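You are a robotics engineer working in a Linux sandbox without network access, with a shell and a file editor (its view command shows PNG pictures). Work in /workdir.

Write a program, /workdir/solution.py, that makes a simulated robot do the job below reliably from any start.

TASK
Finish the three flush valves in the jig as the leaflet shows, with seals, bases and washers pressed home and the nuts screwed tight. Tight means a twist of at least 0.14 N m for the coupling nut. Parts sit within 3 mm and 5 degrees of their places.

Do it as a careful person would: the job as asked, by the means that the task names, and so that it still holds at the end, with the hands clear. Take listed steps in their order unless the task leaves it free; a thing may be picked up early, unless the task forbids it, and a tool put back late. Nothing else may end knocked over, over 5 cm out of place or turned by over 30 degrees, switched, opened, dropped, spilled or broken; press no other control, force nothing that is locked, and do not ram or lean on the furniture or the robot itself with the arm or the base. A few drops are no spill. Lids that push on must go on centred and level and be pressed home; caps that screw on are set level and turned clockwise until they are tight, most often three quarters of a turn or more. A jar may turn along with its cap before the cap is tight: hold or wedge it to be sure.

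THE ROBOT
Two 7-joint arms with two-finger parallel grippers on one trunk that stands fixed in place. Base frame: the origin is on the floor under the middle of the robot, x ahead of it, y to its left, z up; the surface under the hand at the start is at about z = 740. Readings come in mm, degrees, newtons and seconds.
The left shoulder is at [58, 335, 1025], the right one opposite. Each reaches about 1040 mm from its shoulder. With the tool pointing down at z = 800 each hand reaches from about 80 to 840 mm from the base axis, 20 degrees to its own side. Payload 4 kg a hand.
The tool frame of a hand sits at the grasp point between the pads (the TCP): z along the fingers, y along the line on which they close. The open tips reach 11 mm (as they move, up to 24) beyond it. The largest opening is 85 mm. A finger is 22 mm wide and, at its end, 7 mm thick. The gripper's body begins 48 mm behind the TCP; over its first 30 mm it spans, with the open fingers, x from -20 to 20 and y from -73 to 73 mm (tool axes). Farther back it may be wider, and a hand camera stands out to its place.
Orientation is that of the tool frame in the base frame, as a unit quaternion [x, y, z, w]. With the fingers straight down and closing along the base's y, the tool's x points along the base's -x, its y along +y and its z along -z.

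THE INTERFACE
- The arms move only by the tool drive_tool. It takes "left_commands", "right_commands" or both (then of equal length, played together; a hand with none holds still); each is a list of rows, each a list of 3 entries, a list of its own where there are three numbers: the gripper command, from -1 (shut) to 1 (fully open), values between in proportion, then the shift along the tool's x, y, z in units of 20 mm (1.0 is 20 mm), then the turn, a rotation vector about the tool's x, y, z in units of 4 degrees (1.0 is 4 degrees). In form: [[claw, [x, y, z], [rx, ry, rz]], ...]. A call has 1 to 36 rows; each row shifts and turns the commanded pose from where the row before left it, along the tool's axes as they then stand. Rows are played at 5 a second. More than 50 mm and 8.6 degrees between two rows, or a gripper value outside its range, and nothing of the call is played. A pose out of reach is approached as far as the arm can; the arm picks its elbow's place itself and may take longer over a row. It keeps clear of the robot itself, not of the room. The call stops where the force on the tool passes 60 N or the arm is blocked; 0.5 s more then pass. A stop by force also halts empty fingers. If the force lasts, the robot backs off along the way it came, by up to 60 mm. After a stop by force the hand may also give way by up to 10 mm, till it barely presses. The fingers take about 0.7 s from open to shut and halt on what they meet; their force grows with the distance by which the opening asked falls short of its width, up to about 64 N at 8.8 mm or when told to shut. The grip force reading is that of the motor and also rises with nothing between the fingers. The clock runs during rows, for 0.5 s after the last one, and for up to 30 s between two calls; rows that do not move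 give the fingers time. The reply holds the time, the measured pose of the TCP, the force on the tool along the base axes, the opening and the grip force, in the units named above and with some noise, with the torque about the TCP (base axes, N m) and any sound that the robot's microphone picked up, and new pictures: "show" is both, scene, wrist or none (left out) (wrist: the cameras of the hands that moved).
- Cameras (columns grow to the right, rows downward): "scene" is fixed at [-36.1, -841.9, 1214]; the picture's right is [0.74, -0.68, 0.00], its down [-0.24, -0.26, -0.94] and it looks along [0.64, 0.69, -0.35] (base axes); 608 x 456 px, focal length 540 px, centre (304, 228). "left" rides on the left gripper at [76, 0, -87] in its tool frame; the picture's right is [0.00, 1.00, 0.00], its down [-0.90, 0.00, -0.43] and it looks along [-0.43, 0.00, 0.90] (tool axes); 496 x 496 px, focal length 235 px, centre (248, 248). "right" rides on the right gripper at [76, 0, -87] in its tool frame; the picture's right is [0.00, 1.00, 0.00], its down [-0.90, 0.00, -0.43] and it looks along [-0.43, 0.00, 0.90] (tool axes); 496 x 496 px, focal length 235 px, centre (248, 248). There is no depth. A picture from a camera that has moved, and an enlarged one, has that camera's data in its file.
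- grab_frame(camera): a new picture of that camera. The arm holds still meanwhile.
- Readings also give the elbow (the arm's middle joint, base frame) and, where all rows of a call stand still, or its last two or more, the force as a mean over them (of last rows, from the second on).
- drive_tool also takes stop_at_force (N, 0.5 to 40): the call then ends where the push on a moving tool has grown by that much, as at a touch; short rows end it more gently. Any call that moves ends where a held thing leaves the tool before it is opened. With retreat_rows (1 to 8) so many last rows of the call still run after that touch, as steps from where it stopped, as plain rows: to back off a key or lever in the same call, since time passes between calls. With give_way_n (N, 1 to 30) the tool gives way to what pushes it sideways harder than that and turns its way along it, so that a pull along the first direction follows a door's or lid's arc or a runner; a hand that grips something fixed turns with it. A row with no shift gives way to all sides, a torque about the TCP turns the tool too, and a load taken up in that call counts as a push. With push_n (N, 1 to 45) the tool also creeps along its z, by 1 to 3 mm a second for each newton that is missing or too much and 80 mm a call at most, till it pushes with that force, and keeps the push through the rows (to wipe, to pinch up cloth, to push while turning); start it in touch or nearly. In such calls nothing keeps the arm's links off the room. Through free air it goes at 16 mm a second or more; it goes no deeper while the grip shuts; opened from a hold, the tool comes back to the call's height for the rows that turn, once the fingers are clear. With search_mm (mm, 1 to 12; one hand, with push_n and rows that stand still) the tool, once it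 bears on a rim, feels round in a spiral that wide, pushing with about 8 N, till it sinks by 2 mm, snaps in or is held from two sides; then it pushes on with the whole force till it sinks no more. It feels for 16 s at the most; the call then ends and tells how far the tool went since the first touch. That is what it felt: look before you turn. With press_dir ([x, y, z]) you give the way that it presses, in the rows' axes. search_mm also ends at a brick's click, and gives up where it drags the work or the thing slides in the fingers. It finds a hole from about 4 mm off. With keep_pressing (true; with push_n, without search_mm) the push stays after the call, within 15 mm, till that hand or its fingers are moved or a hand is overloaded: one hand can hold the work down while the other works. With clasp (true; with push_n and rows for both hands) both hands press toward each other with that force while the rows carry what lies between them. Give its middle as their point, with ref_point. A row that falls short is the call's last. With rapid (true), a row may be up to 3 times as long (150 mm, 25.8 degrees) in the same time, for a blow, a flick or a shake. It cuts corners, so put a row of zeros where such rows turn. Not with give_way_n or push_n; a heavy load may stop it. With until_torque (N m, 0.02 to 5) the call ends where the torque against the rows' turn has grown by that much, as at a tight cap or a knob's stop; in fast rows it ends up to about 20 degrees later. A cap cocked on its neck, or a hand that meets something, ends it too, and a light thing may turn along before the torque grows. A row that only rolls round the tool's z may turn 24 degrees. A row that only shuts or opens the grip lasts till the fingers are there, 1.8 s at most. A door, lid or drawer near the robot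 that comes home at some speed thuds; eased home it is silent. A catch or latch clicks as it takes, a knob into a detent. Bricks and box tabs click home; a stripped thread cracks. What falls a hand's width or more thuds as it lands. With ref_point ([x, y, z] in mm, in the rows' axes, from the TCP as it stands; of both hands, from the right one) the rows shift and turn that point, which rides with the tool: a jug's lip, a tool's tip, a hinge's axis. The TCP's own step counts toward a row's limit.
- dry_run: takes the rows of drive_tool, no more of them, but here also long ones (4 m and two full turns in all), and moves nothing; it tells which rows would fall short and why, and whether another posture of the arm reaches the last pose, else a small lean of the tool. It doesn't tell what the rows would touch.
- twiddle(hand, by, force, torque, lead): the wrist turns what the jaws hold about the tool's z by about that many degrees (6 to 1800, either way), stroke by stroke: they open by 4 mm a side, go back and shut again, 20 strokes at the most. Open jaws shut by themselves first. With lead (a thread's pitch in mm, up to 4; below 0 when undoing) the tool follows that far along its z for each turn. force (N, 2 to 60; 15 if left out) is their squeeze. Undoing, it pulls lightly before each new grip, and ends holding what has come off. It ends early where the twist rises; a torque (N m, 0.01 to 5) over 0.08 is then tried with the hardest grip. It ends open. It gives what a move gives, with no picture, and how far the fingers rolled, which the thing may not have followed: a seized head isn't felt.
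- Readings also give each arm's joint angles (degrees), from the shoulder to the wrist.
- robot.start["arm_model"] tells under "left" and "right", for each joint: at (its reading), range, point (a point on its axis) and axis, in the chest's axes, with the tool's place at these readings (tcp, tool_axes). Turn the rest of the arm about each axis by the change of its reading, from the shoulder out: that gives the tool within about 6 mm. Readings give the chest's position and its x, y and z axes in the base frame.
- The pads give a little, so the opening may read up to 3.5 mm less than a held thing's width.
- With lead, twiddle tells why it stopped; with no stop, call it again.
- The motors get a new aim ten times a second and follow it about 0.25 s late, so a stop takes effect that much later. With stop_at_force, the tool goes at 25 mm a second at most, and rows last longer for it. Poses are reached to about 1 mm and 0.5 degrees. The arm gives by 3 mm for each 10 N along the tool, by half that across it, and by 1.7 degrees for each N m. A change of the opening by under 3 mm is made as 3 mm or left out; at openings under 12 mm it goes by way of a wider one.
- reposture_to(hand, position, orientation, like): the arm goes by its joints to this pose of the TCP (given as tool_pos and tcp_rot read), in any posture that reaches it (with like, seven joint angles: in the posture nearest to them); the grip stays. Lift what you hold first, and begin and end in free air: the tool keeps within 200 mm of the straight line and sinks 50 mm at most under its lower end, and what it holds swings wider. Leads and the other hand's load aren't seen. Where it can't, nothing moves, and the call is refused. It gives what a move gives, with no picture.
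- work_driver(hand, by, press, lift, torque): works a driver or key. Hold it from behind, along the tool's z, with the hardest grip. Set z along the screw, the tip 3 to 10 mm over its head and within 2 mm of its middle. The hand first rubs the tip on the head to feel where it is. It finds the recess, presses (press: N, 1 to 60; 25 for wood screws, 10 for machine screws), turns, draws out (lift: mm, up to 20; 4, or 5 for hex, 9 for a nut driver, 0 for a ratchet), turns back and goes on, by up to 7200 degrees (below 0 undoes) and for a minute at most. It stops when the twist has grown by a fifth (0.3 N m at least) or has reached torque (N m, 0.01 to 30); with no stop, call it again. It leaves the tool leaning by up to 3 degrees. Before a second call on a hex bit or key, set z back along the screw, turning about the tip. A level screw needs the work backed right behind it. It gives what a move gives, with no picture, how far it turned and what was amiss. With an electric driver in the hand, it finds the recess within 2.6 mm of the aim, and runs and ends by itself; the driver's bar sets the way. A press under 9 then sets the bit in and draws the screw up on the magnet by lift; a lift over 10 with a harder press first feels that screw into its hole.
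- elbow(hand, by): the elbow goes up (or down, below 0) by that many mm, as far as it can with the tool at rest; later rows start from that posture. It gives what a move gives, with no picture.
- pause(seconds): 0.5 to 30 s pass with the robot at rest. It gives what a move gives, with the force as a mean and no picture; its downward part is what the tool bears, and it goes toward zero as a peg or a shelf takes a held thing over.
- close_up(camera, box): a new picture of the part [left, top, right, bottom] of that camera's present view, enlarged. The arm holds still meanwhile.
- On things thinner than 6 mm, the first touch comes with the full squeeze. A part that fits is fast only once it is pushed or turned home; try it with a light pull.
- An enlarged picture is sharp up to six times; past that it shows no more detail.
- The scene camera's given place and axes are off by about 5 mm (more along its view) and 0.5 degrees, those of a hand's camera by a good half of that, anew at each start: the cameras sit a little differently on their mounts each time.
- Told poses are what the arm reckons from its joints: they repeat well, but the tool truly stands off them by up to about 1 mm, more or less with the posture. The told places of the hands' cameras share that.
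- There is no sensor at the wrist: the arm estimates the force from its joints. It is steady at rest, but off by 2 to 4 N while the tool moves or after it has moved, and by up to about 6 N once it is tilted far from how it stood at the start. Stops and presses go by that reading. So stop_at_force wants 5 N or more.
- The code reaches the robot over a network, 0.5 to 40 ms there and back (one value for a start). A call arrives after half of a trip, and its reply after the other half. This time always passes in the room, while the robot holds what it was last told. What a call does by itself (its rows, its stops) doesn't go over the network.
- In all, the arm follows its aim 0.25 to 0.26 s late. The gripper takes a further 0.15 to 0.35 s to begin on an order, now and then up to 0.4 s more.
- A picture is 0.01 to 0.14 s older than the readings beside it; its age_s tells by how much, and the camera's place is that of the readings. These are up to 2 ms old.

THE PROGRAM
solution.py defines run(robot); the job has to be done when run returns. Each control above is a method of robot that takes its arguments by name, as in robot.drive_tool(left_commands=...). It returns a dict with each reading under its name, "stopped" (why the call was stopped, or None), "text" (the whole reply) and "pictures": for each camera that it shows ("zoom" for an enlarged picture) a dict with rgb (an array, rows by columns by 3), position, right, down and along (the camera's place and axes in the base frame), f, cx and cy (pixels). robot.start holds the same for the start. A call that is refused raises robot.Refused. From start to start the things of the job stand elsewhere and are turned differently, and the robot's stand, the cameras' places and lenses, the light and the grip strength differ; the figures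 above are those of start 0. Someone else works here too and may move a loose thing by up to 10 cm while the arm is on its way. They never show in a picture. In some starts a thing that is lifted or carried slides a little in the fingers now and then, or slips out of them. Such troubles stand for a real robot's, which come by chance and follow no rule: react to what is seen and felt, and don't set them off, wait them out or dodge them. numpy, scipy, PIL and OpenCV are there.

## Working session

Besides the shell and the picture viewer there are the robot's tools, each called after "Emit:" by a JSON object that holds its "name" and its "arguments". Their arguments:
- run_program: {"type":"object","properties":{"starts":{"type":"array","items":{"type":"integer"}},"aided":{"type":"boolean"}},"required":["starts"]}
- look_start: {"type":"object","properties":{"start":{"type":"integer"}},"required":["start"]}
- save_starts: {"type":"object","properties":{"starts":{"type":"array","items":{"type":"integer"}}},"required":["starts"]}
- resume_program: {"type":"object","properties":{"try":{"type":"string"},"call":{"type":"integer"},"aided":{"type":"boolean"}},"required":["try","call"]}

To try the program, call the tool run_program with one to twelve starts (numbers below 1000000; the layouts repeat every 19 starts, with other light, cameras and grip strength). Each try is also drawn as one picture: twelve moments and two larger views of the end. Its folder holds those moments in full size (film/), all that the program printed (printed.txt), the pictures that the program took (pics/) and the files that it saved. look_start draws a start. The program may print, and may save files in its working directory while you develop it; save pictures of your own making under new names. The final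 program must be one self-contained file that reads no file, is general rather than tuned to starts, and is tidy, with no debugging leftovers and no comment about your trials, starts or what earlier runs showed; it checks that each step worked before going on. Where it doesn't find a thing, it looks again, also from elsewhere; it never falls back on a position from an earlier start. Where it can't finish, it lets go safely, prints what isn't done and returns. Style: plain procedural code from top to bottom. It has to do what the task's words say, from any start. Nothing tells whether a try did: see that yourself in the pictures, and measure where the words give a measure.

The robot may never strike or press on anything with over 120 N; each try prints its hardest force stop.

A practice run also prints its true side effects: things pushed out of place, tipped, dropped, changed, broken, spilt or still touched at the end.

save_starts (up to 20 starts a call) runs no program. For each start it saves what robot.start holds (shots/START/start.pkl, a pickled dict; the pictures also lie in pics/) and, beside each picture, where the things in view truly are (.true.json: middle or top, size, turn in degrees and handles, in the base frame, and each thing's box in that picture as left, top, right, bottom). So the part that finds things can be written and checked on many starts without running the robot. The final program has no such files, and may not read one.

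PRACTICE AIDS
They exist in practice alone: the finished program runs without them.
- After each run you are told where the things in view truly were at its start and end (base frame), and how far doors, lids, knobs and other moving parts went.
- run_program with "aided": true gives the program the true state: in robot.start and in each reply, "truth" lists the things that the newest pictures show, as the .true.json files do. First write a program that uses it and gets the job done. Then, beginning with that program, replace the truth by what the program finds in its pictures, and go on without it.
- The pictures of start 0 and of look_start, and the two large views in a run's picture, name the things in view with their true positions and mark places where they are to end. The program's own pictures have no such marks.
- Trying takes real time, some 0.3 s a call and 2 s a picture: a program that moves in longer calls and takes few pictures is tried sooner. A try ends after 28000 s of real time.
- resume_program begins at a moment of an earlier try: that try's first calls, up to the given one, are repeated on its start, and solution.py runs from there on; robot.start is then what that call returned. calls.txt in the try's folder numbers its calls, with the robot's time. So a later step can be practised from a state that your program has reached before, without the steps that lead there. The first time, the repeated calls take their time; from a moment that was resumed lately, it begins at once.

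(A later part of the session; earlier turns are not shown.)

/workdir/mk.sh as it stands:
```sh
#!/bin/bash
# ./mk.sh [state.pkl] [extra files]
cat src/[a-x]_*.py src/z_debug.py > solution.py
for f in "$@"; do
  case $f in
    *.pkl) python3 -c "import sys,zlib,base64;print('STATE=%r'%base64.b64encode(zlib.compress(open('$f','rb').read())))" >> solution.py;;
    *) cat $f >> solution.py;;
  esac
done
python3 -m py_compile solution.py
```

```bash
cd /workdir && cat src/e_find.py src/z_debug.py
```

```text
# ---------------------------------------------------------------- finding things

def table_colour(view):
    """The blue and the brightness that the table has for this camera."""
    rgb = cv2.blur(view.rgb, (5, 5))[:280].reshape(-1, 3)
    blue = np.log((rgb[:, 2] + 8) / (rgb[:, 0] + 8))
    table = blue > np.percentile(blue, 90) - 0.2
    return np.median(blue[table]), np.median(rgb[table].mean(1))


def colour_map(view, colour):
    """How surely each pixel has the colour, from 0 to 1."""
    red, green, blue = np.log(cv2.GaussianBlur(view.rgb, (0, 0), 0.7) + 8).transpose(2, 0, 1)
    table_blue, table_light = job.table_colour[view.hand]
    blueness, light = (blue - red - table_blue) / 0.43 + 1, view.rgb.mean(2) / table_light
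    ramps = {"table": [4 * blueness - 1.8, 5 * light - 1.5], "orange": [4 * (red - green) - 1.8],
             "white": [2.2 - 3.5 * abs(blueness), 2.5 * light - 2], "black": [4 - 5 * light, 2.5 - 2.5 * blueness]}
    return np.clip(ramps[colour], 0, 1).prod(0).astype(np.float32)


def corners(solid):
    middle, rot, half = solid
    if len(half) == 3:
        return middle + ((grid((1, 1), (1, 1), (1, 1)) * half) @ rot.T)
    return middle + np.vstack([arc([0, 0, z], half[0], count=16)[0] for z in (-half[1], half[1])]) @ rot.T


def open_map(view, names):
    """Where neither the hand nor any of the named things blocks the view: 1 there and 0 elsewhere."""
    free = np.zeros(view.rgb.shape[:2], np.float32)
    free[2:-2, 2:-2] = 1
    if "walls" in names:
        pixels = np.dstack(np.meshgrid(*[np.arange(n) + 0.5 for n in free.shape[::-1]]))
        rays = np.dstack([(pixels - view.centre) / view.f, free * 0 + 1]) @ view.axes.T
        ground = view.eye[:2] + rays[..., :2] * (TABLE - view.eye[2]) / np.minimum(rays[..., 2:], -1e-3)
        free *= ((ground > job.table[0] - 25) & (ground < job.table[1])).all(2)
    pos, rot = view.tool
    for ball in hand_balls(view.opening):
        middle = pos + rot @ ball[:3]
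        ring = arc(np.zeros(3), ball[3] + 3, count=12)[0] @ axes_about(middle - view.eye).T
        if ball[2] > -90:
            cv2.fillConvexPoly(free, np.clip(project(view, middle + ring), -9000, 9000).astype(np.int32), 0)
    for solid in [solid for name in names if name != "walls" for solid in job.solids.get(name, ())]:
        points = corners(solid)
        points = points[(points - view.eye) @ view.axes[:, 2] > 20]
        if len(points) > 2:
            cv2.fillConvexPoly(free, cv2.convexHull(project(view, points).astype(np.int32)), 0)
    return free


def search(views, sign, places, rots, blocked, count, apart):
    """The best places for a thing that has a colour at some points and another at others.

    Returns up to count of (score, place, rotation), no two of them nearer than apart."""
    colour, inside, outside = sign
    maps = [np.dstack([free * colour_map(view, colour), free]) for view in views for free in [open_map(view, blocked)]]

    def share(points, unseen):
        sums = sum(sample(image, np.clip(project(view, points), -9, 9000)) for view, image in zip(views, maps))
        return ((sums[..., 0] + 0.05 * unseen) / (sums[..., 1] + 0.05)).mean(1)

    found = []
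    for rot in rots:
        rough = share(places[:, None] + inside[::len(inside) // 7] @ rot.T, 0.3)
        likely = places[np.argsort(-rough)[:max(400, len(places) // 8)]]
        scores = share(likely[:, None] + inside @ rot.T, 0.3) - 0.8 * share(likely[:, None] + outside @ rot.T, 0.4)
        found += [(scores[i], likely[i], rot) for i in np.argsort(-scores)[:200]]
    chosen = []
    for one in sorted(found, key=lambda one: -one[0]):
        if len(chosen) < count and all(np.linalg.norm(one[1] - place) > apart for _, place, _ in chosen):
            chosen.append(one)
    return chosen


def table_places(step, height):
    low, high = job.table
    return grid(*[((high[i] - low[i]) / 2, step) for i in (0, 1)], (0, 1)) + np.r_[(low + high) / 2, TABLE + height]


def find_table(views):
    """The table's extent, and the walls that stand along its far and left edges."""
    places = grid((600, 10), (1000, 10), (0, 1)) + [750, 0, TABLE]
    seen = np.max([sample(open_map(v, ()) * colour_map(v, "table"), np.clip(project(v, places), -9, 9000)) for v in views], 0)
    blue = places[seen > 0.6]
    if len(blue) < 3000:
        raise Trouble("the table is not in sight")
    spans = [[value for value, count in zip(*np.unique(blue[:, i], return_counts=True)) if count > 22] for i in (0, 1)]
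    job.table = np.array([min(span) for span in spans]) - 5, np.array([max(span) for span in spans]) + 5
    far, left = job.table[1]
    job.solids["walls"] = [box(np.zeros(3), np.eye(3), (far, -2000, 0), (3000, 2000, 3000)),
                           box(np.zeros(3), np.eye(3), (-1000, left, 0), (3000, 2000, 3000))]


def fit_flat(views, edges, place, rot, reaches):
    """Refines the place and the turn of something that stands on the table, given its edges."""
    def moved(x, points):
        return place + np.r_[x[:2], 0] + points @ (turn(UP, x[2]) @ rot).T

    models = []
    for view in views:
        points = moved(np.zeros(3), edges[0])
        seen = sample(open_map(view, ()), np.clip(project(view, points), -9, 9000)) > 0.9
        models.append((edges[0][seen], edges[1][seen]))
    views, models = zip(*[pair for pair in zip(views, models) if len(pair[1][0]) > 10])
    x, share = fit_edges(views, models, moved, np.array([15, 15, 5.0]), reaches)
    return place + np.r_[x[:2], 0], turn(UP, x[2]) @ rot, share


def fit_jig(views, place, rot, reaches):
    """The cups' places as these views show them, and the jig's axes."""
    middles = [np.array([0, k * CUP_PITCH, 0]) for k in (-1, 0, 1)]
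    edges = [arc(m + CUP_TOP * UP, r, -130, 135, 40) for m in middles for r in (CUP_RADIUS, CUP_BORE)]
    edges += [line((-60.5, -158, 7.5), (-60.5, 158, 7.5), 24)]
    place, rot, share = fit_flat(views, joined(edges), place, rot, reaches)
    if share < 0.4:
        raise Trouble("the jig is not in sight")
    return [place + rot @ m for m in middles], rot


def find_jig(views):
    inside = np.vstack([arc([0, k * CUP_PITCH, z], r, -115, 130, 8)[0] for k in (-1, 0, 1) for r, z in ((40, CUP_TOP), (34, 125))])
    outside = np.vstack([line((x, -130, z), (x, 130, z), 16)[0] for x, z in ((50, CUP_TOP), (-55, 10), (-60, CUP_TOP), (70, CUP_TOP))])
    (_, place, rot), = search(views, ("black", inside, outside), table_places(8, 0),
                              [turn(UP, yaw) for yaw in (0, -6, 6, -12, 12)], ("walls",), 1, 0)
    cups, rot = fit_jig(views, place, rot, (6, 4, 3, 2, 1.5))
    job.front = bearing(-rot[:, 0])
    job.stacks = [SimpleNamespace(name=f"{side} valve", cup={hand: cup for hand in HANDS}, parts=[],
                                  centre=cup + VALVE_HEIGHT * UP, axis=UP) for side, cup in zip(("right", "middle", "left"), cups)]
    job.solids["jig"] = [box(cups[1], rot, (-61, -158, 0), (75, 158, 11)), box(cups[1], rot, (43, -135, 0), (56, 135, CUP_TOP))]
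    job.solids["cups"] = [rod(cup + CUP_FOOT * UP, cup + CUP_TOP * UP, CUP_RADIUS) for cup in cups]


def find_leaflet(views):
    """The leaflet stands on a foot and leans back by 30 degrees."""
    sheet = turn([0, 1, 0], 30)
    inside = np.vstack([line((0, -200, z), (0, 200, z), 12)[0] for z in (10, 50, 140, 270)]) @ sheet.T
    outside = np.vstack([line((0, -210, -15), (0, 210, -15), 24)[0]] + [line((0, y, 0), (0, y, 150), 8)[0] for y in (-225, 225)])
    (score, place, rot), = search(views, ("white", inside, outside @ sheet.T), table_places(12, 5),
                                  [turn(UP, yaw) for yaw in range(-30, 31, 5)], ("walls", "jig", "cups"), 1, 0)
    points, tangents = joined([line((0, -210, 0), (0, 210, 0), 40)] + [line((0, y, 0), (0, y, 297), 24) for y in (-210, 210)])
    place, rot, share = fit_flat(views, (points @ sheet.T, tangents @ sheet.T), place, rot, (8, 6, 4, 2))
    if score < 0.25 or share < 0.3:
        raise Trouble("the leaflet is not in sight")
    job.solids["leaflet"] = [box(place, rot @ sheet, (-2, -213, 0), (30, 213, 302)), box(place, rot, (0, -213, -5), (185, 213, 10))]


def candidates(views, kind, places, count, blocked, tip=0):
    """Where parts of a kind seem to lie, tipped over by so much: (score, centre, axis), best first."""
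    colour, *sides = LOOKS[kind]
    rot = turn([0, 1, 0], tip)
    inside, outside = (np.vstack([arc([0, 0, h], r, 7 * h, 7 * h + 360, 11)[0] for r, h in rings]) @ rot.T for rings in sides)
    if tip % 180:
        outside = np.array([(h * rot[0, 2] + x, side * r, h * rot[2, 2]) for r, h in sides[1] for side in (-1, 1) for x in (-6, 6)])
    turns = [turn(UP, yaw) for yaw in range(0, 360 if tip % 180 else 1, 9)]
    found = search(views, (colour, inside, outside), places, turns, blocked, count, 50)
    return [(score, place, spin @ rot[:, 2]) for score, place, spin in found]


def fit_loop(view, centre, axis, toward, span):
    """The direction in which a valve's loop stands off its stem, looked for within span of toward."""
    def outline(degrees):
        out = unit(turn(axis, degrees) @ (toward - axis * (toward @ axis)))
        bars = [line(*[centre + r * out + h * axis for r, h in ends], 14) for ends in zip(LOOP, LOOP[1:])]
        return out, joined(bars)[0]

    light, free = cv2.GaussianBlur(view.rgb.mean(2), (0, 0), 1.0), open_map(view, ())
    rings = arc(np.zeros(3), 1, count=8)[0][:4] @ view.axes.T
    guesses = []
    for degrees in grid((span, 1.0))[:, 0]:
        out, points = outline(degrees)
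        on, *beside = (sample(light, project(view, points[:, None] + side * 4.0 * rings)) for side in (0, 1, -1))
        ridge = np.clip(np.minimum(on - beside[0], on - beside[1]).max(1) / (on[:, 0] + 10), 0, 0.25)
        guesses.append((4 * np.mean(ridge * sample(free, project(view, points))), out))
    best = max(merit for merit, _ in guesses)
    return unit(sum(out for merit, out in guesses if merit >= 0.9 * best)), best


# ---------------------------------------------------------------- keeping track of the parts

def note_solids():
    """Enters the loose parts and the valves in the jig as things to keep clear of."""
    job.solids = {name: solids for name, solids in job.solids.items() if name in ("walls", "jig", "cups", "leaflet", "bars")}
    for number, part in enumerate(job.loose):
        part.name = f"{part.kind} {number}"
        job.solids[part.name] = part_solids(part.kind, part.centre, part.axis)
    for stack in job.stacks:
        job.solids[stack.name] = [solid for kind in stack.parts for solid in part_solids(*placed(stack, kind))]


def placed(stack, kind):
    return kind, stack.centre + PART[kind].home * stack.axis, stack.axis


def missing(kind):
    """How many parts of a kind are neither in the jig nor in a hand."""
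    return 3 - sum(kind in stack.parts for stack in job.stacks) - sum(bool(held) and held.kind == kind for held in job.held.values())


def in_sight(view, part, blocked):
    points = part_balls(part.kind, part.centre, part.axis)[:, :3]
    return sample(open_map(view, blocked), np.clip(project(view, points), -9, 9000)).mean()


def take_stock(views, near=None):
    """Brings the list of loose parts up to date with these views, all over the table or round one place."""
    fixed = ["walls", "jig", "cups", "leaflet"] + [stack.name for stack in job.stacks]
    for kind in ("valve", "base", "nut", "seal", "washer"):
        spec, found = PART[kind], []
        known = [part for part in job.loose if part.kind == kind]
        blocked = fixed + [part.name for part in job.loose if part.kind != kind and part.kind in ("valve", "base") and kind != "valve"]
        places = table_places(8 if kind == "valve" else 4, spec.laid)
        places = places if near is None else places[np.linalg.norm(places - near, axis=1) < 260]
        for score, centre, axis in candidates(views, kind, places, 5, blocked, spec.tip) if missing(kind) else ():
            part = SimpleNamespace(kind=kind, centre=centre, axis=axis)
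            view = max(views, key=lambda v: in_sight(v, part, blocked) - np.linalg.norm(v.eye - centre) / 1500)
            if score > 0.45 and len(found) < missing(kind) and in_sight(view, part, blocked) > 0.6:
                part.centre, tilted, share = fit_part([view], kind, centre, axis, (6, 6, 0.1), 3 if spec.tip else 0.1)
                part.axis = turn(UP, bearing(tilted) - bearing(axis)) @ axis
                if share > spec.sure + 0.12 and all(np.linalg.norm(part.centre - one.centre) > 45 for one in found):
                    found.append(part)
        for part in known:
            unseen = max(in_sight(view, part, blocked) for view in views) < 0.95
            unseen |= near is not None and np.linalg.norm(part.centre - near) > 240
            if unseen and all(np.linalg.norm(part.centre - one.centre) > 45 for one in found):
                found.append(part)
        job.loose = [part for part in job.loose if part.kind != kind] + found[:missing(kind)]
        note_solids()
    washers = np.array([part.centre for part in job.loose if part.kind == "washer"])
    if len(washers) == 3:
        job.bars = turn(UP, bearing(np.linalg.svd(washers - washers.mean(0))[2][0]))
    job.solids["bars"] = [box(centre, job.bars, (-42, -19, -10), (42, 19, 0)) for centre in washers]


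def viewpoint(hand, point, distances, headings, leans, skip=()):
    """The best pose from which the hand's camera has a free sight of a point. The first of each choice is preferred."""
    sight = CAMERA_AXES @ unit([0, -0.15, 1])
    options = [(d, h, lean) for d in distances for h in headings for lean in leans]
    poses = [(point - aim(h, lean) @ (CAMERA_PLACE + d * sight), aim(h, lean)) for d, h, lean in options]
    merits = rate(hand, poses, outline_balls(hand), gap=30)
    merits -= abs(np.array(options) - options[0]) @ [0.03, 0.08, 0.15]
    rays = np.array([point - np.linspace(45, d, 16)[:, None] * (aim(h, lean) @ sight) for d, h, lean in options])
    for name, solids in {**job.solids, "arm": arm_solids(other(hand))}.items():
        for solid in () if name in skip else solids:
            merits -= np.clip(15 - distance(solid, rays.reshape(-1, 3)).reshape(len(rays), -1).min(1), 0, 30)
    if merits.max() < -95:
        raise Trouble(f"the {hand} hand finds no place to look from")
    return poses[merits.argmax()]


def around(middle, reach, step):
    """Values about a middle one, which comes first."""
    return sorted(middle + grid((reach, step))[:, 0], key=lambda value: abs(value - middle))


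def park(hand):
    side = 1 if hand == "left" else -1
    travel(hand, np.array([430, 440 * side, 1100]), aim(0, 18))


def survey(views, round_):
    """Looks over the whole table with both hands, from other places in each round."""
    aside = np.array([30, -70, -15]) * (round_ % 3 - 3 * (round_ % 3 == 2))
    for hand, pos, rot in (("left", (430, 440, 1100), aim(0, 18)), ("right", (430, -440, 1100), aim(0, 18)),
                           ("left", (590, 130, 1140), aim(-20, 25)), ("right", (660, -200, 1140), aim(15, 25))):
        if not job.held[hand]:
            travel(hand, pos + aside, rot)
            rest()
            views.append(snap(hand))
            if pos[1] == 130:
                park(hand)
    return views


# ======== development aids, left out of the final file
import pickle as _pk, base64 as _b64, zlib as _zl, time as _tm, traceback as _tb
np.set_printoptions(precision=1,suppress=True,linewidth=200)
DBG=SimpleNamespace(n=0,calls=0,out=None,done=[],last=[],t0=_tm.time(),truth=None,skip=0)
def log(*a):
    s='[%d|%.0f] '%(DBG.calls,job.now['t'])+' '.join('%.2f'%x if isinstance(x,(float,np.floating)) else str(x) for x in a)
    if DBG.out: DBG.out.write(s+'\n');DBG.out.flush()
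    else: print(s)
note=log
def st(hand,tag=''):
    p,R=pose(hand);n=job.now
    log(tag,hand[0],p,'hd %.0f ln %.0f'%(bearing(np.cross(UP,R[:,1])),np.degrees(np.arctan2(R[2,0],-R[2,2]))),'aim-',job.aim[hand][0]-p,'F',n[hand+'_ft_force'],'w',n[hand+'_width'],'q',[int(q) for q in n[hand+'_joint angles']])
def overlay(view,points,name):
    im=view.rgb.astype(np.uint8).copy()
    for u,v in project(view,points):
        if abs(u)<3000 and abs(v)<3000: cv2.circle(im,(int((u-.5)*16),int((v-.5)*16)),14,(0,255,0),-1,cv2.LINE_AA,4)
    DBG.n+=1;cv2.imwrite('o%03d_c%d_%s.jpg'%(DBG.n,DBG.calls,name.replace(' ','_')),im[...,::-1])
def keep(name,obj):
    def slim(o):
        if isinstance(o,SimpleNamespace) and hasattr(o,'tone'): return dict({k:v for k,v in vars(o).items() if k not in('tone','rgb')},png=cv2.imencode('.jpg',o.rgb.astype(np.uint8),[1,97])[1])
        if isinstance(o,(list,tuple)): return [slim(x) for x in o]
        return o
    _pk.dump(slim(obj),open(name+'.pkl','wb'))
_fit_edges=fit_edges
def fit_edges(views,models,moved,*a,**k):
    x,s=_fit_edges(views,models,moved,*a,**k);DBG.last=[(v,moved(x,m[0])) for v,m in zip(views,models)];return x,s
_fit_part=fit_part
def fit_part(views,kind,centre,axis,*a,**k):
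    DBG.last=[];c,ax,s=_fit_part(views,kind,centre,axis,*a,**k)
    close=views[0].f>300
    tr=''
    if close and DBG.truth:
        t=[x for x in DBG.truth if kind.split()[-1] in x['name'].split()[-1] and 'tilt' in x]
        mid=c+ax*{'seal':1.75,'base':41.5,'washer':3,'nut':10}.get(kind,0)
        if t: x=min(t,key=lambda x:np.linalg.norm(x['centre']-mid));tr='TRUTH err %s tilt %s yaw %s'%(mid-x['centre'],x['tilt'],x['yaw'])
    log('fit' if close else ' far',kind,c,'moved',c-centre,'axis',np.degrees(ax[:2]),'share %.2f'%s,'o%d'%(DBG.n+1) if close else '',tr)
    if close:
        for v,p in DBG.last: overlay(v,p,kind)
        if DBG.out: keep('f%03d'%DBG.n,[views,kind,centre,axis,a,k])
    return c,ax,s
_fit_loop=fit_loop
def fit_loop(view,centre,axis,*a):
    out,m=_fit_loop(view,centre,axis,*a);log('loop %.1f merit %.2f'%(bearing(out),m),'o%d'%(DBG.n+1))
    overlay(view,joined([line(*[centre+r*out+h*axis for r,h in ends],14) for ends in zip(LOOP,LOOP[1:])])[0],'loop')
    if DBG.out: keep('f%03d'%DBG.n,[view,centre,axis,a])
    return out,m
def traced(name,after=None):
    f=globals()[name]
    def g(*a,**k):
        r=f(*a,**k)
        if after: after(r,*a)
        return r
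    globals()[name]=g
traced('travel',lambda r,h,*a:st(h,'travel'))
traced('grip',lambda r,h,o:st(h,'grip %.0f'%o) if not(h=='right' and job.pinch) else None)
traced('lower',lambda r,s,k,*a:st('right','lower %.1f'%((held_place('right')[1]-placed(s,k)[1])@s.axis)))
traced('press',lambda r,h,*a:st(h,'press %s'%r))
traced('measure_hold',lambda r,h:log('hold',job.held[h].centre+PART[job.held[h].kind].at*job.held[h].axis,'lean %.1f roll %.1f'%(np.degrees(np.arctan2(job.held[h].axis[0],-job.held[h].axis[2])),np.degrees(job.held[h].axis[1]))))
traced('take_stock',lambda r,v,*a:(log('stock',' '.join('%s(%.0f,%.0f)'%(p.kind[0],*p.centre[:2]) for p in job.loose)),keep('v%d'%DBG.calls,v) if DBG.out else 0))
traced('fit_jig',lambda r,*a:log('jig',r[0][1],bearing(r[1][:,0])))
traced('stroke_headings',lambda r,*a:log('strokes',r))
traced('cup_leans',lambda r,*a:log('leans',{k:round(float(v)) for k,v in r.items()}))
traced('plan_grasp',lambda r,h,p,*a:log('  plan',p.name,'%.0f'%r[0],'hd %.0f'%bearing(np.cross(UP,r[1][:,1]))))
class Spy:
    def __init__(s,r): s.r=r;s.start=r.start;s.Refused=r.Refused
    def __getattr__(s,n):
        f=getattr(s.r,n)
        def g(**k):
            try: r=f(**k)
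            except s.Refused as x: log('REFUSED',n,x);raise
            DBG.calls+=1
            if r.get('truth') and r.get('pictures'): DBG.truth=r['truth']
            ls=[l for l in r['text'].split('\n') if not l.startswith(('left_','right_','chest','t:','taken')) and 'joints allow' not in l and 'f, cx and cy' not in l and l.strip()]
            if ls: log('   >>',n,' | '.join(ls).replace('; the commanded pose is now the measured one','')[:300],'F',r['right_ft_force'] if 'right_commands' in k else r['left_ft_force'] if 'left_commands' in k else '',k.get('push_n',''))
            return r
        return g
def begin(robot):
    job.robot=robot;job.now=robot.start
    job.arm={h:read_arm(h) for h in HANDS};job.aim={h:pose(h) for h in HANDS}
    job.opening={h:85.0 for h in HANDS};job.held={h:None for h in HANDS};job.solids={};job.mount={}
STATE=None
_attempt=attempt
def attempt(step,*a):
    if DBG.skip: DBG.skip-=1;return
    def wrapped(*a):
        log('=====',step.__name__,*[getattr(x,'name',x) for x in a],'real %.0f'%(_tm.time()-DBG.t0))
        start={'pictures':{h:{k:(v if k!='rgb' else v.shape) for k,v in p.items()} for h,p in job.robot.start['pictures'].items()},'chest position':job.robot.start['chest position']}
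        _pk.dump((DBG.calls,len(DBG.done),start,{k:v for k,v in vars(job).items() if k not in('robot','now')}),open('state_%d.pkl'%DBG.calls,'wb'))
        try: return step(*a)
        except Trouble as why: log('TROUBLE',why);raise
    r=_attempt(wrapped,*a);DBG.done.append(step.__name__);return r
_prepare=prepare;_park=park
def park(hand):
    if not DBG.skip: _park(hand)
def prepare(robot):
    if not STATE: return _prepare(robot)
    DBG.calls,DBG.skip,start,state=_pk.loads(_zl.decompress(_b64.b64decode(STATE)));DBG.done=[0]*DBG.skip
    vars(job).update(state);job.robot=robot;job.now=robot.start
    for p in start['pictures'].values(): p['rgb']=np.zeros(p['rgb'])
    robot.start=dict(robot.start,**start)
_run=run
def run(robot):
    DBG.out=open('log.txt','w')
    try: _run(Spy(robot))
    except Exception as x:
        DBG.out.write(_tb.format_exc());print('CRASH',repr(x)[:150],_tb.extract_tb(x.__traceback__)[-1][2])
    print('steps done',len(DBG.done),'real %.0f s'%(_tm.time()-DBG.t0));DBG.out.close()
```

```bash
cd /workdir && cat src/f_steps.py
```

```text
# ---------------------------------------------------------------- picking up and putting back

def holding(hand):
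    held = job.held[hand]
    return bool(held) and abs(width(hand) - PART[held.kind].size) < 4.5


def check_hold(hand):
    if not holding(hand):
        raise Trouble(f"the {job.held[hand].kind} is no longer in the {hand} hand")


def held_place(hand):
    """The held part's kind, centre and axis in the room."""
    held, (pos, rot) = job.held[hand], pose(hand)
    return held.kind, pos + rot @ held.centre, rot @ held.axis


def put_pose(hand, rot, centre, axis):
    """The pose near the given tool axes that puts the held part at a centre and along an axis."""
    held = job.held[hand]
    rot = swing(rot @ held.axis, axis) @ rot
    return centre - rot @ held.centre, rot


def measure_hold(hand):
    """Looks how the part sits in the fingers."""
    check_hold(hand)
    held, (pos, rot) = job.held[hand], pose(hand)
    kind, centre, axis = held_place(hand)
    view = zoom(hand, centre + PART[kind].at * axis, PART[kind].frame)
    shape, heights = ("hanging valve", (0, 100)) if kind == "valve" else (kind, (-1000, 1000))
    fits = []
    for slack, tip in ((7, 10), (14, 24)):
        fits.append(fit_part([view], shape, centre, axis, (slack, 1, slack), 2, heights=heights, frame=rot, tip=tip))
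        if fits[-1][2] > PART[kind].sure + 0.15:
            break
    centre, axis, share = max(fits, key=lambda fit: fit[2])
    if share < PART[kind].sure:
        raise Trouble(f"the {kind} cannot be made out in the {hand} hand")
    held.centre, held.axis = rot.T @ (centre - pos), rot.T @ axis


def grasp_pose(part, rot):
    spec = PART[part.kind]
    return part.centre + spec.at * part.axis - rot @ spec.pads, rot


def plan_grasp(hand, part, leans):
    """The best tool axes for taking a part, and their merit. leans maps each lean to its own merit."""
    headings = [bearing(part.axis)] if part.kind == "valve" else range(-170, 190, 10)
    options = [(heading, lean) for heading in headings for lean in leans]
    poses = [grasp_pose(part, aim(*option)) for option in options]
    balls = hand_balls(PART[part.kind].open)
    merits = rate_all(hand, [[(pos + up * UP, rot) for up in (0, 40, 80, 120)] for pos, rot in poses], balls, ("table", part.name))
    merits += [leans[lean] - 0.03 * abs(wrap(heading - 20)) for heading, lean in options]
    return merits.max(), poses[merits.argmax()][1]


def choose_part(hand, kind, leans, near):
    """The loose part of a kind that is best to take, and the tool axes for it."""
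    for look in range(3):
        plans = [(*plan_grasp(hand, part, leans), part) for part in job.loose if part.kind == kind]
        plans = [plan for plan in plans if plan[0] > -90]
        if plans:
            _, rot, part = max(plans, key=lambda plan: plan[0] - 0.15 * np.linalg.norm(plan[2].centre - near))
            return part, rot
        if look < 2:
            take_stock(survey([], look))
    raise Trouble(f"no {kind} can be found within reach")


def fetch(hand, kind, leans, near):
    """Finds a part, looks at it afresh from above and from close by, and picks it up."""
    spec = PART[kind]
    part, rot = choose_part(hand, kind, leans, near)
    heading, lean = bearing(np.cross(UP, rot[:, 1])), np.degrees(np.arcsin(rot[2, 0]))
    middle = part.centre - 30 * part.axis * (kind == "valve")
    travel(hand, *viewpoint(hand, middle, (330, 280, 380), around(heading, 60, 20), around(lean + 5, 20, 10), [part.name]), spec.open)
    rest()
    take_stock([snap(hand)], part.centre)
    part, rot = choose_part(hand, kind, leans, part.centre)
    hover = (80 if kind == "valve" else 45) * UP
    travel(hand, grasp_pose(part, rot)[0] + hover, rot)
    rest()
    view = zoom(hand, part.centre + spec.at / 2 * part.axis, spec.frame + 8)
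    centre, axis, share = fit_part([view], kind, part.centre, part.axis, (7, 7, 1), 2 if spec.tip else 0.2)
    if share < spec.sure:
        raise Trouble(f"the {kind} is not where it was seen")
    spin = turn(UP, wrap(bearing(axis) - bearing(part.axis))) if spec.tip else np.eye(3)
    part.centre, part.axis, rot = centre, spin @ part.axis, spin @ rot
    pos, _ = grasp_pose(part, rot)
    settle(hand, pos + 0.7 * hover, rot)
    if slide(hand, pos, rot, 5, stop_at_force=9) and np.linalg.norm(pose(hand)[0] - pos) > 3:
        shift(hand, hover)
        raise Trouble(f"the fingers met something on their way to the {kind}")
    grip(hand, spec.shut)
    pos, rot = pose(hand)
    job.held[hand] = SimpleNamespace(kind=kind, centre=rot.T @ (part.centre - pos), axis=rot.T @ part.axis, origin=part, rot=rot)
    job.loose.remove(part)
    note_solids()
    check_hold(hand)
    glide(hand, pos + 16 * UP, step=6)
    glide(hand, pos + 110 * UP)
    check_hold(hand)


def put_back(hand):
    """Sets the held part down where it was taken."""
    held = job.held[hand]
    part = held.origin
    pos, rot = put_pose(hand, held.rot, part.centre, part.axis)
    travel(hand, pos + 90 * UP, rot)
    settle(hand, pos + 25 * UP, rot)
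    slide(hand, pos - UP, rot, 4, stop_at_force=6)
    let_go(hand)
    job.loose.append(part)
    note_solids()
    shift(hand, 90 * UP)


def let_go(hand):
    grip(hand, PART[job.held[hand].kind].open)
    job.held[hand] = None


# ---------------------------------------------------------------- the valves

def measure_loop(hand, stack, toward):
    """By how many degrees the valve's loop is turned away from the jig's front."""
    foot = stack.centre - 145 * stack.axis
    view = zoom(hand, foot + 15 * level(job.front + toward), 62)
    frame = np.column_stack([view.axes[:, 0], np.cross(UP, view.axes[:, 0]), UP])
    centre, axis, _ = fit_part([view], "valve", stack.centre, stack.axis, (4, 0.5, 1), 0.1, heights=(-160, -105), frame=frame)
    out, merit = fit_loop(view, centre, axis, level(job.front + toward), 45)
    if merit < 0.2:
        raise Trouble(f"the loop of the {stack.name} cannot be made out")
    return wrap(bearing(out) - job.front)


def seat_valve(stack):
    """Takes a valve with the left hand and lowers it into its cup, the loop through the slot."""
    hand, cup = "left", stack.cup["left"]
    if not job.held[hand]:
        fetch(hand, "valve", {-11.5: 0, -8: -3}, cup)
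    upright = [put_pose(hand, aim(job.front + side, 75), cup, UP) for side in (80, 85, 90)]
    merits = rate_all(hand, [[(pos + z * UP, rot) for z in (VALVE_HEIGHT, 365)] for pos, rot in upright], hand_balls(85), gap=8)
    pos, rot = upright[np.argmax(merits - [0, 1, 2])]
    travel(hand, pos + 375 * UP, rot)
    rest(1)
    measure_hold(hand)
    settle(hand, *put_pose(hand, rot, cup + 360 * UP, UP))
    slide(hand, *put_pose(hand, rot, cup + (VALVE_HEIGHT - 14) * UP, UP), 6, stop_at_force=10)
    if holding(hand) and held_place(hand)[1][2] > TABLE + VALVE_HEIGHT + 12:
        shift(hand, (TABLE + 375 - held_place(hand)[1][2]) * UP)
        raise Trouble("the valve does not go down into its cup")
    let_go(hand)
    stack.parts.append("valve")
    note_solids()


def check_valve(stack):
    """Looks that the valve stands in its cup, and turns it till its loop points to the front."""
    hand, cup = "left", stack.cup["left"]
    home = cup + VALVE_HEIGHT * UP
    centre, axis, share = fit_part([zoom(hand, home + 40 * UP, 75)], "valve", home, UP, (4, 4, 4), 1.5, heights=(0, 100))
    if share < PART["valve"].sure or np.linalg.norm(centre - home) > 5:
        raise Trouble(f"the {stack.name} is not seated in its cup")
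    loop = cup + 25 * UP + 25 * level(job.front)
    travel("right", *viewpoint("right", loop, (250, 290, 330), around(job.front + 215, 30, 15), (70, 60, 80, 50), ["jig", "cups", stack.name]))
    rest()
    off = measure_loop("right", stack, 20)
    for _ in range(4):
        if abs(off) < 2:
            return
        heading = bearing(np.cross(UP, pose(hand)[1][:, 1]))
        stroke = np.clip(off, -35, 35)
        revolve(hand, cup, UP, wrap(job.front + 90 + max(stroke, 0) - heading))
        grip(hand, 64)
        revolve(hand, cup, UP, -stroke)
        grip(hand, 85)
        off = measure_loop("right", stack, off - stroke)
    raise Trouble(f"the loop of the {stack.name} does not turn to the front")


def fit_valve(stack):
    if "valve" not in stack.parts:
        seat_valve(stack)
    check_valve(stack)
    shift("left", -60 * pose("left")[1][:, 2] + 15 * UP)


# ---------------------------------------------------------------- seals, bases, washers and nuts

def cup_leans(stack, kind):
    """The merit of each lean of the right hand for work on this valve."""
    spec, leans = PART[kind], {}
    point = stack.cup["right"] + (VALVE_HEIGHT + spec.home + spec.at) * UP
    for lean in (25, 30, 35, 40, 20, 15, 10):
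        poses = [(point + (60 if kind != "nut" else 10) * UP - aim(h, lean) @ spec.pads, aim(h, lean)) for h in range(-30, 110, 10)]
        merits = np.sort([min(posture("right", *p)[0] - 20, 0) for p in poses])[-8 if kind == "nut" else -3]
        if merits > -14:
            leans[lean] = merits - 0.4 * abs(lean - 25)
    return leans


def measure_stack(stack, view, covers=()):
    """Updates how the valve stands from the picture of its top part."""
    kind = "base" if "base" in stack.parts else "valve"
    heights, top = ((25, 100), 83) if kind == "base" else ((40, 100), 59)
    covers = [*covers] + [placed(stack, one) for one in stack.parts[stack.parts.index(kind) + 1:]]
    centre, axis, share = fit_part([view], *placed(stack, kind), (6, 6, 1), 0.7, covers, heights)
    if share < PART[kind].sure:
        raise Trouble(f"the top of the {stack.name} cannot be made out")
    note_top(stack, centre + top * axis, PART[kind].home + top)


def note_top(stack, point, height):
    """Updates how the valve stands from a point on its axis, so high over its middle."""
    stack.axis = unit(point - stack.cup["right"] - SEAT_HEIGHT * UP)
    stack.centre = point - height * stack.axis
    note_solids()


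def line_up(stack, kind, headings):
    """Measures the held part and the valve with one camera, and brings the part over the valve. Returns the tool axes."""
    hand, above = "right", {"seal": 28, "base": 50, "washer": 72, "nut": 36}[kind]
    back = 70 if kind == "base" else 60

    def stations(heading):
        _, centre, axis = placed(stack, kind)
        lean = angle(job.held[hand].axis, [0, 0, -1])
        pos, rot = put_pose(hand, aim(heading, lean), centre, axis)
        return (pos + above * axis - back * level(heading), rot), (pos + above * axis, rot), (pos, rot)

    groups = [stations(heading) for heading in headings]
    merits = rate_all(hand, groups, outline_balls(hand), [stack.name]) - 0.05 * abs(np.array(headings) - headings[0])
    if merits.max() < -90:
        raise Trouble(f"the {kind} cannot be brought to the {stack.name} as it is held")
    heading = headings[merits.argmax()]
    travel(hand, *stations(heading)[0])
    rest()
    measure_hold(hand)
    top = stack.centre + (115 if "base" in stack.parts else 65) * stack.axis
    measure_stack(stack, zoom(hand, top, 52), [held_place(hand)])
    glide(hand, *stations(heading)[1])
    return stations(heading)[2][1]


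def lower(stack, kind, rot, start, touch):
    """Lowers the held part from start until it bears, which has to be no higher than touch over its home."""
    hand = "right"
    _, centre, axis = placed(stack, kind)
    settle(hand, *put_pose(hand, rot, centre + start * axis, axis))
    rest()
    free = force(hand)[2]
    slide(hand, *put_pose(hand, rot, centre - 6 * axis, axis), 3, stop_at_force=7)
    check_hold(hand)
    if (held_place(hand)[1] - centre) @ axis > touch:
        slide(hand, *put_pose(hand, rot, centre + (start + 10) * axis, axis), 8)
        raise Trouble(f"the {kind} does not go onto the {stack.name}")
    return free


def press(hand, axis, free, most):
    """Pushes down harder and harder until something snaps in, then takes the load off. Returns whether it snapped."""
    snapped = heard("snap")
    for newtons in (15, 21, 27, 33, 39, 45):
        if not snapped and newtons <= most:
            job.aim[hand] = pose(hand)
            drive(hand, [job.aim[hand]] * 6, push_n=newtons, press_dir=(-job.aim[hand][1].T @ axis).tolist())
            snapped = heard("snap")
    for _ in range(5):
        job.aim[hand], excess = pose(hand), force(hand)[2] - free
        if excess > 2.5:
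            shift(hand, axis * excess / 2)
    return snapped


def press_with_tips(stack, kind):
    """Presses a part that lies loose on the valve home with the two finger tips."""
    hand = "right"
    opening, height = {"seal": (24, 3), "base": (34, 83), "washer": (50, 6)}[kind]
    _, centre, axis = placed(stack, kind)
    face, corner, rot = centre + height * axis, np.array([-10, 0, tip_reach(opening)]), pose(hand)[1]
    glide(hand, face + 18 * axis - rot @ corner, rot, 10)
    grip(hand, opening)
    settle(hand, face + 9 * axis - rot @ corner, rot)
    free = force(hand)[2]
    slide(hand, face - 7 * axis - rot @ corner, rot, 3, stop_at_force=8)
    snapped = press(hand, axis, free, 45)
    shift(hand, 6 * axis)
    grip(hand, PART[kind].open)
    return snapped


def look_at_top(stack, kind):
    """Raises the hand and measures a part on the valve: how far it is off its place along the axis and across it."""
    hand, spec = "right", PART[kind]
    _, home, axis = placed(stack, kind)
    rot = pose(hand)[1]
    glide(hand, home + (spec.at + (75 if kind == "washer" else 45)) * axis - rot @ spec.pads, rot)
    rest()
    covers = [placed(stack, "base")] if kind == "washer" else [placed(stack, "valve")] if kind == "seal" else []
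    centre, tilted, share = fit_part([zoom(hand, home + spec.at * axis, spec.frame)], kind, home, axis, (4, 4, 4), 1.5, covers)
    return share > spec.sure and np.linalg.norm(centre - home) < 5 and angle(tilted, axis) < 5


def fit_push(stack, kind):
    """Fetches a seal, base or washer, sets it on the valve and presses it home."""
    hand = "right"
    if kind not in stack.parts:
        if not job.held[hand]:
            fetch(hand, kind, cup_leans(stack, kind), stack.centre)
        rot = line_up(stack, kind, around(25, 60, 10))
        start, touch, most = {"seal": (9, 5, 33), "base": (22, 5, 45), "washer": (52, 14, 0)}[kind]
        free = lower(stack, kind, rot, start, touch)
        stack.snapped = press(hand, stack.axis, free, most)
        let_go(hand)
        stack.parts.append(kind)
        note_solids()
    if not stack.snapped:
        stack.snapped = press_with_tips(stack, kind)
    if not look_at_top(stack, kind):
        raise Trouble(f"the {kind} is not seen in its place on the {stack.name}")
    if not stack.snapped:
        raise Trouble(f"the {kind} did not snap home on the {stack.name}")


def pinch_loop(stack):
    """Takes the valve's loop between the left fingers, so that the valve cannot turn. Returns the loop's new turn."""
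    hand = "left"
    foot = stack.cup[hand] + 25 * UP + (stack.axis * [1, 1, 0]) * (25 - SEAT_HEIGHT)
    options = [(off, lean) for off in (0, 8, 16, 24, 32) for lean in (57, 53, 61, 49)]
    groups = []
    for off, lean in options:
        rot, out = aim(job.front + 180 + off, lean), level(job.front + off)
        pos = foot + 26 * out - rot[:, 2] * tip_reach(4)
        groups.append([(pos + 25 * out - 45 * rot[:, 2], rot), (pos + 25 * out, rot), (pos, rot)])
    merits = rate_all(hand, groups, hand_balls(50), [stack.name], 4) - [0.3 * off + 0.3 * abs(lean - 57) for off, lean in options]
    if merits.max() < -90:
        raise Trouble(f"the loop of the {stack.name} is out of reach")
    (off, _), (away, near, at) = options[merits.argmax()], groups[merits.argmax()]
    travel(hand, *away, 45 + off / 2)
    glide(hand, *near, 12)
    slide(hand, *at, 6, stop_at_force=9)
    job.pinch = away, near
    if not 2.5 < grip(hand, 0) < 8:
        raise Trouble(f"the fingers missed the loop of the {stack.name}")
    return off


def release_loop():
    if job.pinch:
        grip("left", 45)
        for pos, rot in job.pinch[::-1]:
            slide("left", pos, rot, 12)
        job.pinch = None


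def twist(hand, centre):
    """The torque on the hand about the vertical through a point, in N m."""
    return job.now[hand + "_torque"][2] + np.cross((pose(hand)[0] - centre) / 1000, force(hand))[2]


def stroke_headings(stack):
    """The widest run of headings through which the right hand can turn the nut: (first, last)."""
    _, centre, axis = placed(stack, "nut")
    headings, rot = np.arange(-60, 130, 5), pose("right")[1]
    now = bearing(np.cross(UP, rot[:, 1]))
    poses = [grasp_pose(SimpleNamespace(kind="nut", centre=centre + 5 * axis, axis=axis), turn(UP, h - now) @ rot) for h in headings]
    merits = rate("right", poses, hand_balls(68), [stack.name], 8)
    runs = [(5 * (j - i) + 4 * merits[i:j + 1].min() - 0.05 * abs(headings[i] + headings[j] - 50), headings[j], headings[i])
            for i in range(len(headings)) for j in range(i + 4, min(i + 21, len(headings)))]
    return max(runs)[1:]


def screw_nut(stack):
    """Turns the nut clockwise, stroke by stroke, until it is tight."""
    hand, axis = "right", stack.axis
    first, last = stroke_headings(stack)
    centre = placed(stack, "nut")[1]
    turned, firm = 0.0, 0
    while turned < 1900:
        heading, top = bearing(np.cross(UP, pose(hand)[1][:, 1])), pose(hand)[0][2]
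        revolve(hand, centre, axis, min(last - heading, -5), -1.6, 6, until_torque=0.7)
        stroke = wrap(heading - bearing(np.cross(UP, pose(hand)[1][:, 1])))
        loaded = twist(hand, centre)
        grip(hand, 68)
        held_twist = loaded - twist(hand, centre)
        turned += max(stroke, 5)
        firm = firm + 1 if held_twist > 0.2 and turned > 600 else 0
        note("stroke", turned, held_twist, pose(hand)[0][2])
        if firm == 2:
            return
        sunk = NUT_PITCH * stroke / 360 * (turned < 1100)
        revolve(hand, centre, axis, first - heading + stroke, top - sunk - pose(hand)[0][2], 8.4)
        if abs(grip(hand, 0) - PART["nut"].size) > 4:
            raise Trouble(f"the nut on the {stack.name} is not between the fingers")
    raise Trouble(f"the nut on the {stack.name} does not get tight")


def straighten(stack, off):
    """Turns and shifts the finished valve by its nut until it stands upright with its loop to the front."""
    hand, spec = "right", PART["nut"]
    for attempt in range(5):
        rest()
        _, home, axis = placed(stack, "nut")
        centre, _, share = fit_part([zoom(hand, home + 15 * axis, spec.frame)], "nut", home, axis, (5, 5, 2), 0.3)
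        if share < spec.sure or abs(centre[2] - home[2]) > 3.5:
            raise Trouble(f"the nut is not seen screwed down on the {stack.name}")
        note_top(stack, centre, spec.home)
        off = measure_loop("left", stack, off)
        miss = (stack.cup[hand] - centre) * [1, 1, 0]
        note("straighten", miss, off)
        if np.linalg.norm(miss) < 0.8 + 0.25 * attempt and abs(off) < 1.5 + 0.4 * attempt:
            return
        first, last = stroke_headings(stack)
        revolve(hand, centre, UP, (first + last + off) / 2 - bearing(np.cross(UP, pose(hand)[1][:, 1])))
        settle(hand, *grasp_pose(SimpleNamespace(kind="nut", centre=centre, axis=axis), job.aim[hand][1]))
        grip(hand, spec.size - 3)
        revolve(hand, centre, UP, -off)
        settle(hand, job.aim[hand][0] + miss, job.aim[hand][1])
        grip(hand, spec.open)
        note_top(stack, centre + miss, spec.home)
        off = 0
    raise Trouble(f"the {stack.name} does not stand straight")


def fit_nut(stack):
    """Fetches a nut and screws it on while the left hand keeps the valve from turning."""
    hand = "right"
    if not job.held[hand]:
        fetch(hand, "nut", cup_leans(stack, "nut"), job.stacks[1].cup[hand] + 100 * level(job.front))
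    off = pinch_loop(stack)
    rot = line_up(stack, "nut", around(45, 60, 10))
    lower(stack, "nut", rot, 16, 8.5)
    job.held[hand] = None
    stack.parts.append("nut")
    note_solids()
    screw_nut(stack)
    grip(hand, PART["nut"].open)
    release_loop()
    straighten(stack, off)
    shift(hand, 60 * UP)


# ---------------------------------------------------------------- the job

def recover():
    """Frees both hands after a step went wrong."""
    release_loop()
    for hand in HANDS:
        job.aim[hand] = pose(hand)
        if job.held[hand] and not holding(hand):
            let_go(hand)
            shift(hand, 40 * UP)


def measure_cups():
    """Lets the right hand see the cups from close by, for each arm reckons places a little differently."""
    middle = job.stacks[1].cup["right"]
    travel("right", *viewpoint("right", middle + CUP_TOP * UP, (190, 230), around(20, 30, 15), (25, 35), ["jig", "cups"]))
    rest()
    cups, _ = fit_jig([snap("right")], middle, turn(UP, job.front + 180), (8, 5, 3, 2, 1.5))
    for stack, cup in zip(job.stacks, cups):
        stack.cup["right"] = cup


def prepare(robot):
    job.robot, job.now = robot, robot.start
    job.arm, job.aim = {hand: read_arm(hand) for hand in HANDS}, {hand: pose(hand) for hand in HANDS}
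    job.opening, job.held = {hand: width(hand) for hand in HANDS}, {hand: None for hand in HANDS}
    job.mount, job.table_colour, job.loose, job.stacks, job.bars, job.pinch = {}, {}, [], [], np.eye(3), None
    job.solids = {"unknown": [box(TABLE * UP, np.eye(3), (200, -800, 0), (1200, 800, 160)),
                              box(TABLE * UP, np.eye(3), (720, -800, 0), (1200, 800, 280))]}
    views = []
    for hand in HANDS:
        calibrate(hand, robot.start["pictures"][hand])
        views.append(view_of(hand, robot.start["pictures"][hand]))
        job.table_colour[hand] = table_colour(views[-1])
    survey(views, 0)
    find_table(views)
    find_jig(views)
    find_leaflet(views)
    take_stock(views)
    measure_cups()
    park("right")


def attempt(step, *arguments):
    for tries in range(5):
        try:
            return step(*arguments)
        except Trouble as why:
            print(f"Trouble: {why}")
            recover()
    raise Trouble("giving up")


def run(robot):
    prepare(robot)
    for stack in job.stacks:
        attempt(fit_valve, stack)
    park("left")
    for kind in ("seal", "base", "washer"):
        for stack in job.stacks[::-1]:
            attempt(fit_push, stack, kind)
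    for stack in job.stacks:
        attempt(fit_nut, stack)
    for hand in HANDS[::-1]:
        park(hand)
```

```bash
cd /workdir && sed -i 's/    job.loose.remove(part)/    job.loose = [one for one in job.loose if one is not part]/' src/f_steps.py && cat runs/026_start1/log.txt | cut -c1-220 | grep -v " far " ; ls runs/026_start1; cat off.py mont.py truth.py
```

```text
[3|9] travel l [ 430.   439.8 1100.3] hd -0 ln 18 aim- [0. 0. 0.] F [1.7, -2.0, -1.0] w 85.10 q [-118, 2, -98, 99, -3, 64, 22]
[7|17] travel r [ 430.1 -440.4 1099.7] hd -0 ln 18 aim- [0. 0. 0.] F [-0.7, 1.7, 1.7] w 85.10 q [-114, 4, -95, 99, -1, 63, 20]
[12|26] travel l [ 590.3  130.  1139.7] hd -20 ln 25 aim- [0. 0. 0.] F [-0.4, -0.7, -1.1] w 85.10 q [4, 18, -23, 73, 10, 64, -8]
[17|35] travel l [ 429.3  440.2 1099.7] hd -0 ln 18 aim- [0. 0. 0.] F [0.7, -3.2, -1.0] w 85.10 q [-119, 3, -99, 100, -3, 63, 22]
[20|42] travel r [ 660.2 -199.7 1139.6] hd 15 ln 25 aim- [0. 0. 0.] F [-1.2, 0.6, 1.5] w 85.10 q [0, 25, -19, 64, 9, 67, -2]
[22|43] jig [500.5  30.5 740. ] 0.07
[22|43] stock v(449,486) v(460,375) v(474,264) b(634,10) b(680,-338) b(694,-191) n(497,-432) n(579,-310) n(290,-39) s(292,-285) s(280,-178) s(304,-392) w(394,-380) w(369,-168) w(381,-274)
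[23|60] travel r [444.6  10.6 971.7] hd 20 ln 25 aim- [0. 0. 0.] F [-0.1, -0.6, 1.5] w 85.10 q [29, 20, -25, 104, 34, 40, -55]
[25|60] jig [499.6  28.4 740. ] -0.17
[28|69] travel r [ 430.1 -440.  1100. ] hd -0 ln 18 aim- [0. 0. 0.] F [-0.2, 0.8, 0.8] w 85.10 q [-110, 6, -94, 99, 1, 63, 17]
[28|69] ===== fit_valve right valve real 59
[28|69]   plan valve 0 -1 hd -3
[28|69]   plan valve 1 -9 hd -0
[28|69]   plan valve 2 -9 hd 3
[31|76] travel l [490.  265.4 999. ] hd 3 ln -6 aim- [0. 0. 0.] F [-0.8, -1.3, 0.5] w 85.10 q [-4, 25, -19, 84, 6, 77, -17]
[33|77] stock v(449,486) v(461,375) v(473,264) b(634,10) b(680,-338) b(694,-191) n(497,-432) n(579,-310) n(290,-39) s(292,-285) s(280,-178) s(304,-392) w(394,-380) w(369,-168) w(381,-274)
[33|77]   plan valve 0 -1 hd -3
[33|77]   plan valve 1 -8 hd -0
[33|77]   plan valve 2 -9 hd 3
[34|81] travel l [505.7 265.7 857. ] hd 3 ln -11 aim- [0. 0. 0.] F [-1.2, -1.3, 0.8] w 85.10 q [-2, 40, -16, 88, 8, 63, -18]
[36|82] fit valve [472.8 264.  776. ] moved [-0.1  0.2  0.5] axis [57.1  3. ] share 0.87 o1 TRUTH err [-0.2  1.   0. ] tilt 86 yaw -85.0
[40|89] grip 55 l [505.3 265.8 779.8] hd 3 ln -11 aim- [0. 0. 0.] F [-0.5, -1.6, 4.1] w 68.50 q [-2, 47, -14, 92, 9, 53, -18]
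Traceback (most recent call last):
  File "solution.py", line 1611, in run
    try: _run(Spy(robot))
         ~~~~^^^^^^^^^^^^
  File "solution.py", line 1497, in run
    attempt(fit_valve, stack)
    ~~~~~~~^^^^^^^^^^^^^^^^^^
  File "solution.py", line 1598, in attempt
    r=_attempt(wrapped,*a);DBG.done.append(step.__name__);return r
  File "solution.py", line 1487, in attempt
    return step(*arguments)
  File "solution.py", line 1596, in wrapped
    try: return step(*a)
                ~~~~^^^^
  File "solution.py", line 1181, in fit_valve
    seat_valve(stack)
    ~~~~~~~~~~^^^^^^^
  File "solution.py", line 1138, in seat_valve
    fetch(hand, "valve", {-11.5: 0, -8: -3}, cup)
    ~~~~~^^^^^^^^^^^^^^^^^^^^^^^^^^^^^^^^^^^^^^^^
  File "solution.py", line 1093, in fetch
    job.loose.remove(part)
    ~~~~~~~~~~~~~~~~^^^^^^
ValueError: The truth value of an array with more than one element is ambiguous. Use a.any() or a.all()
calls.txt
f001.pkl
film
film.png
log.txt
o001_c36_valve.jpg
pics
printed.txt
solution.py
state_28.pkl
v22.pkl
v33.pkl
import pickle,glob,types
src=''.join(open(f).read() for f in sorted(glob.glob('/workdir/src/[a-z]_*.py')))
exec(src,globals())
def fake(i):
    r=types.SimpleNamespace(start=pickle.load(open(f'/workdir/shots/{i}/start.pkl','rb')),Refused=Exception)
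    begin(r);return r
def load_views(path):
    vs=[SimpleNamespace(**d) for d in pickle.load(open(path,'rb'))]
    for v in vs: v.rgb=v.rgb.astype(np.float32);v.tone=cv2.GaussianBlur(16*np.sqrt(v.rgb),(0,0),0.8)
    return vs
def show(ims,cols,name='tmp/m.png',scale=1):
    ims=[np.clip(i,0,255).astype(np.uint8) for i in ims];ims=[np.dstack([i]*3) if i.ndim==2 else i for i in ims]
    ims+= [ims[0]*0]*(-len(ims)%cols)
    M=np.vstack([np.hstack(ims[k:k+cols]) for k in range(0,len(ims),cols)])
    if scale!=1: M=cv2.resize(M,None,fx=scale,fy=scale,interpolation=cv2.INTER_AREA)
    cv2.imwrite(name,M[...,::-1])
import sys,numpy as np
from PIL import Image, ImageDraw
def mont(files,out,cols=3,scale=1.0):
    ims=[Image.open(f).convert('RGB') for f in files]
    w=max(i.width for i in ims);h=max(i.height for i in ims)
    rows=(len(ims)+cols-1)//cols
    M=Image.new('RGB',(w*cols,h*rows))
    d=ImageDraw.Draw(M)
    for k,(i,f) in enumerate(zip(ims,files)):
        M.paste(i,((k%cols)*w,(k//cols)*h)); d.text(((k%cols)*w+3,(k//cols)*h+3),f.split('/')[-1],fill=(255,255,0))
    if scale!=1: M=M.resize((int(M.width*scale),int(M.height*scale)),Image.LANCZOS)
    M.save(out)
if __name__=='__main__':
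    mont(sys.argv[3:],'/workdir/tmp/m.png',int(sys.argv[1]),float(sys.argv[2]))
import json
def things(i):
    seen={}
    for c in ['scene','left','right']:
        for t in json.load(open(f'/workdir/shots/{i%19}/pics/000_{c}.true.json'))['things']:
            seen[(t['name'],tuple(t['centre']))]=t
    out={}
    for (n,c),t in seen.items(): out.setdefault(n,[]).append(c)
    return out
```

```bash
cd /workdir && ./mk.sh && echo ok
```

```text
ok
```

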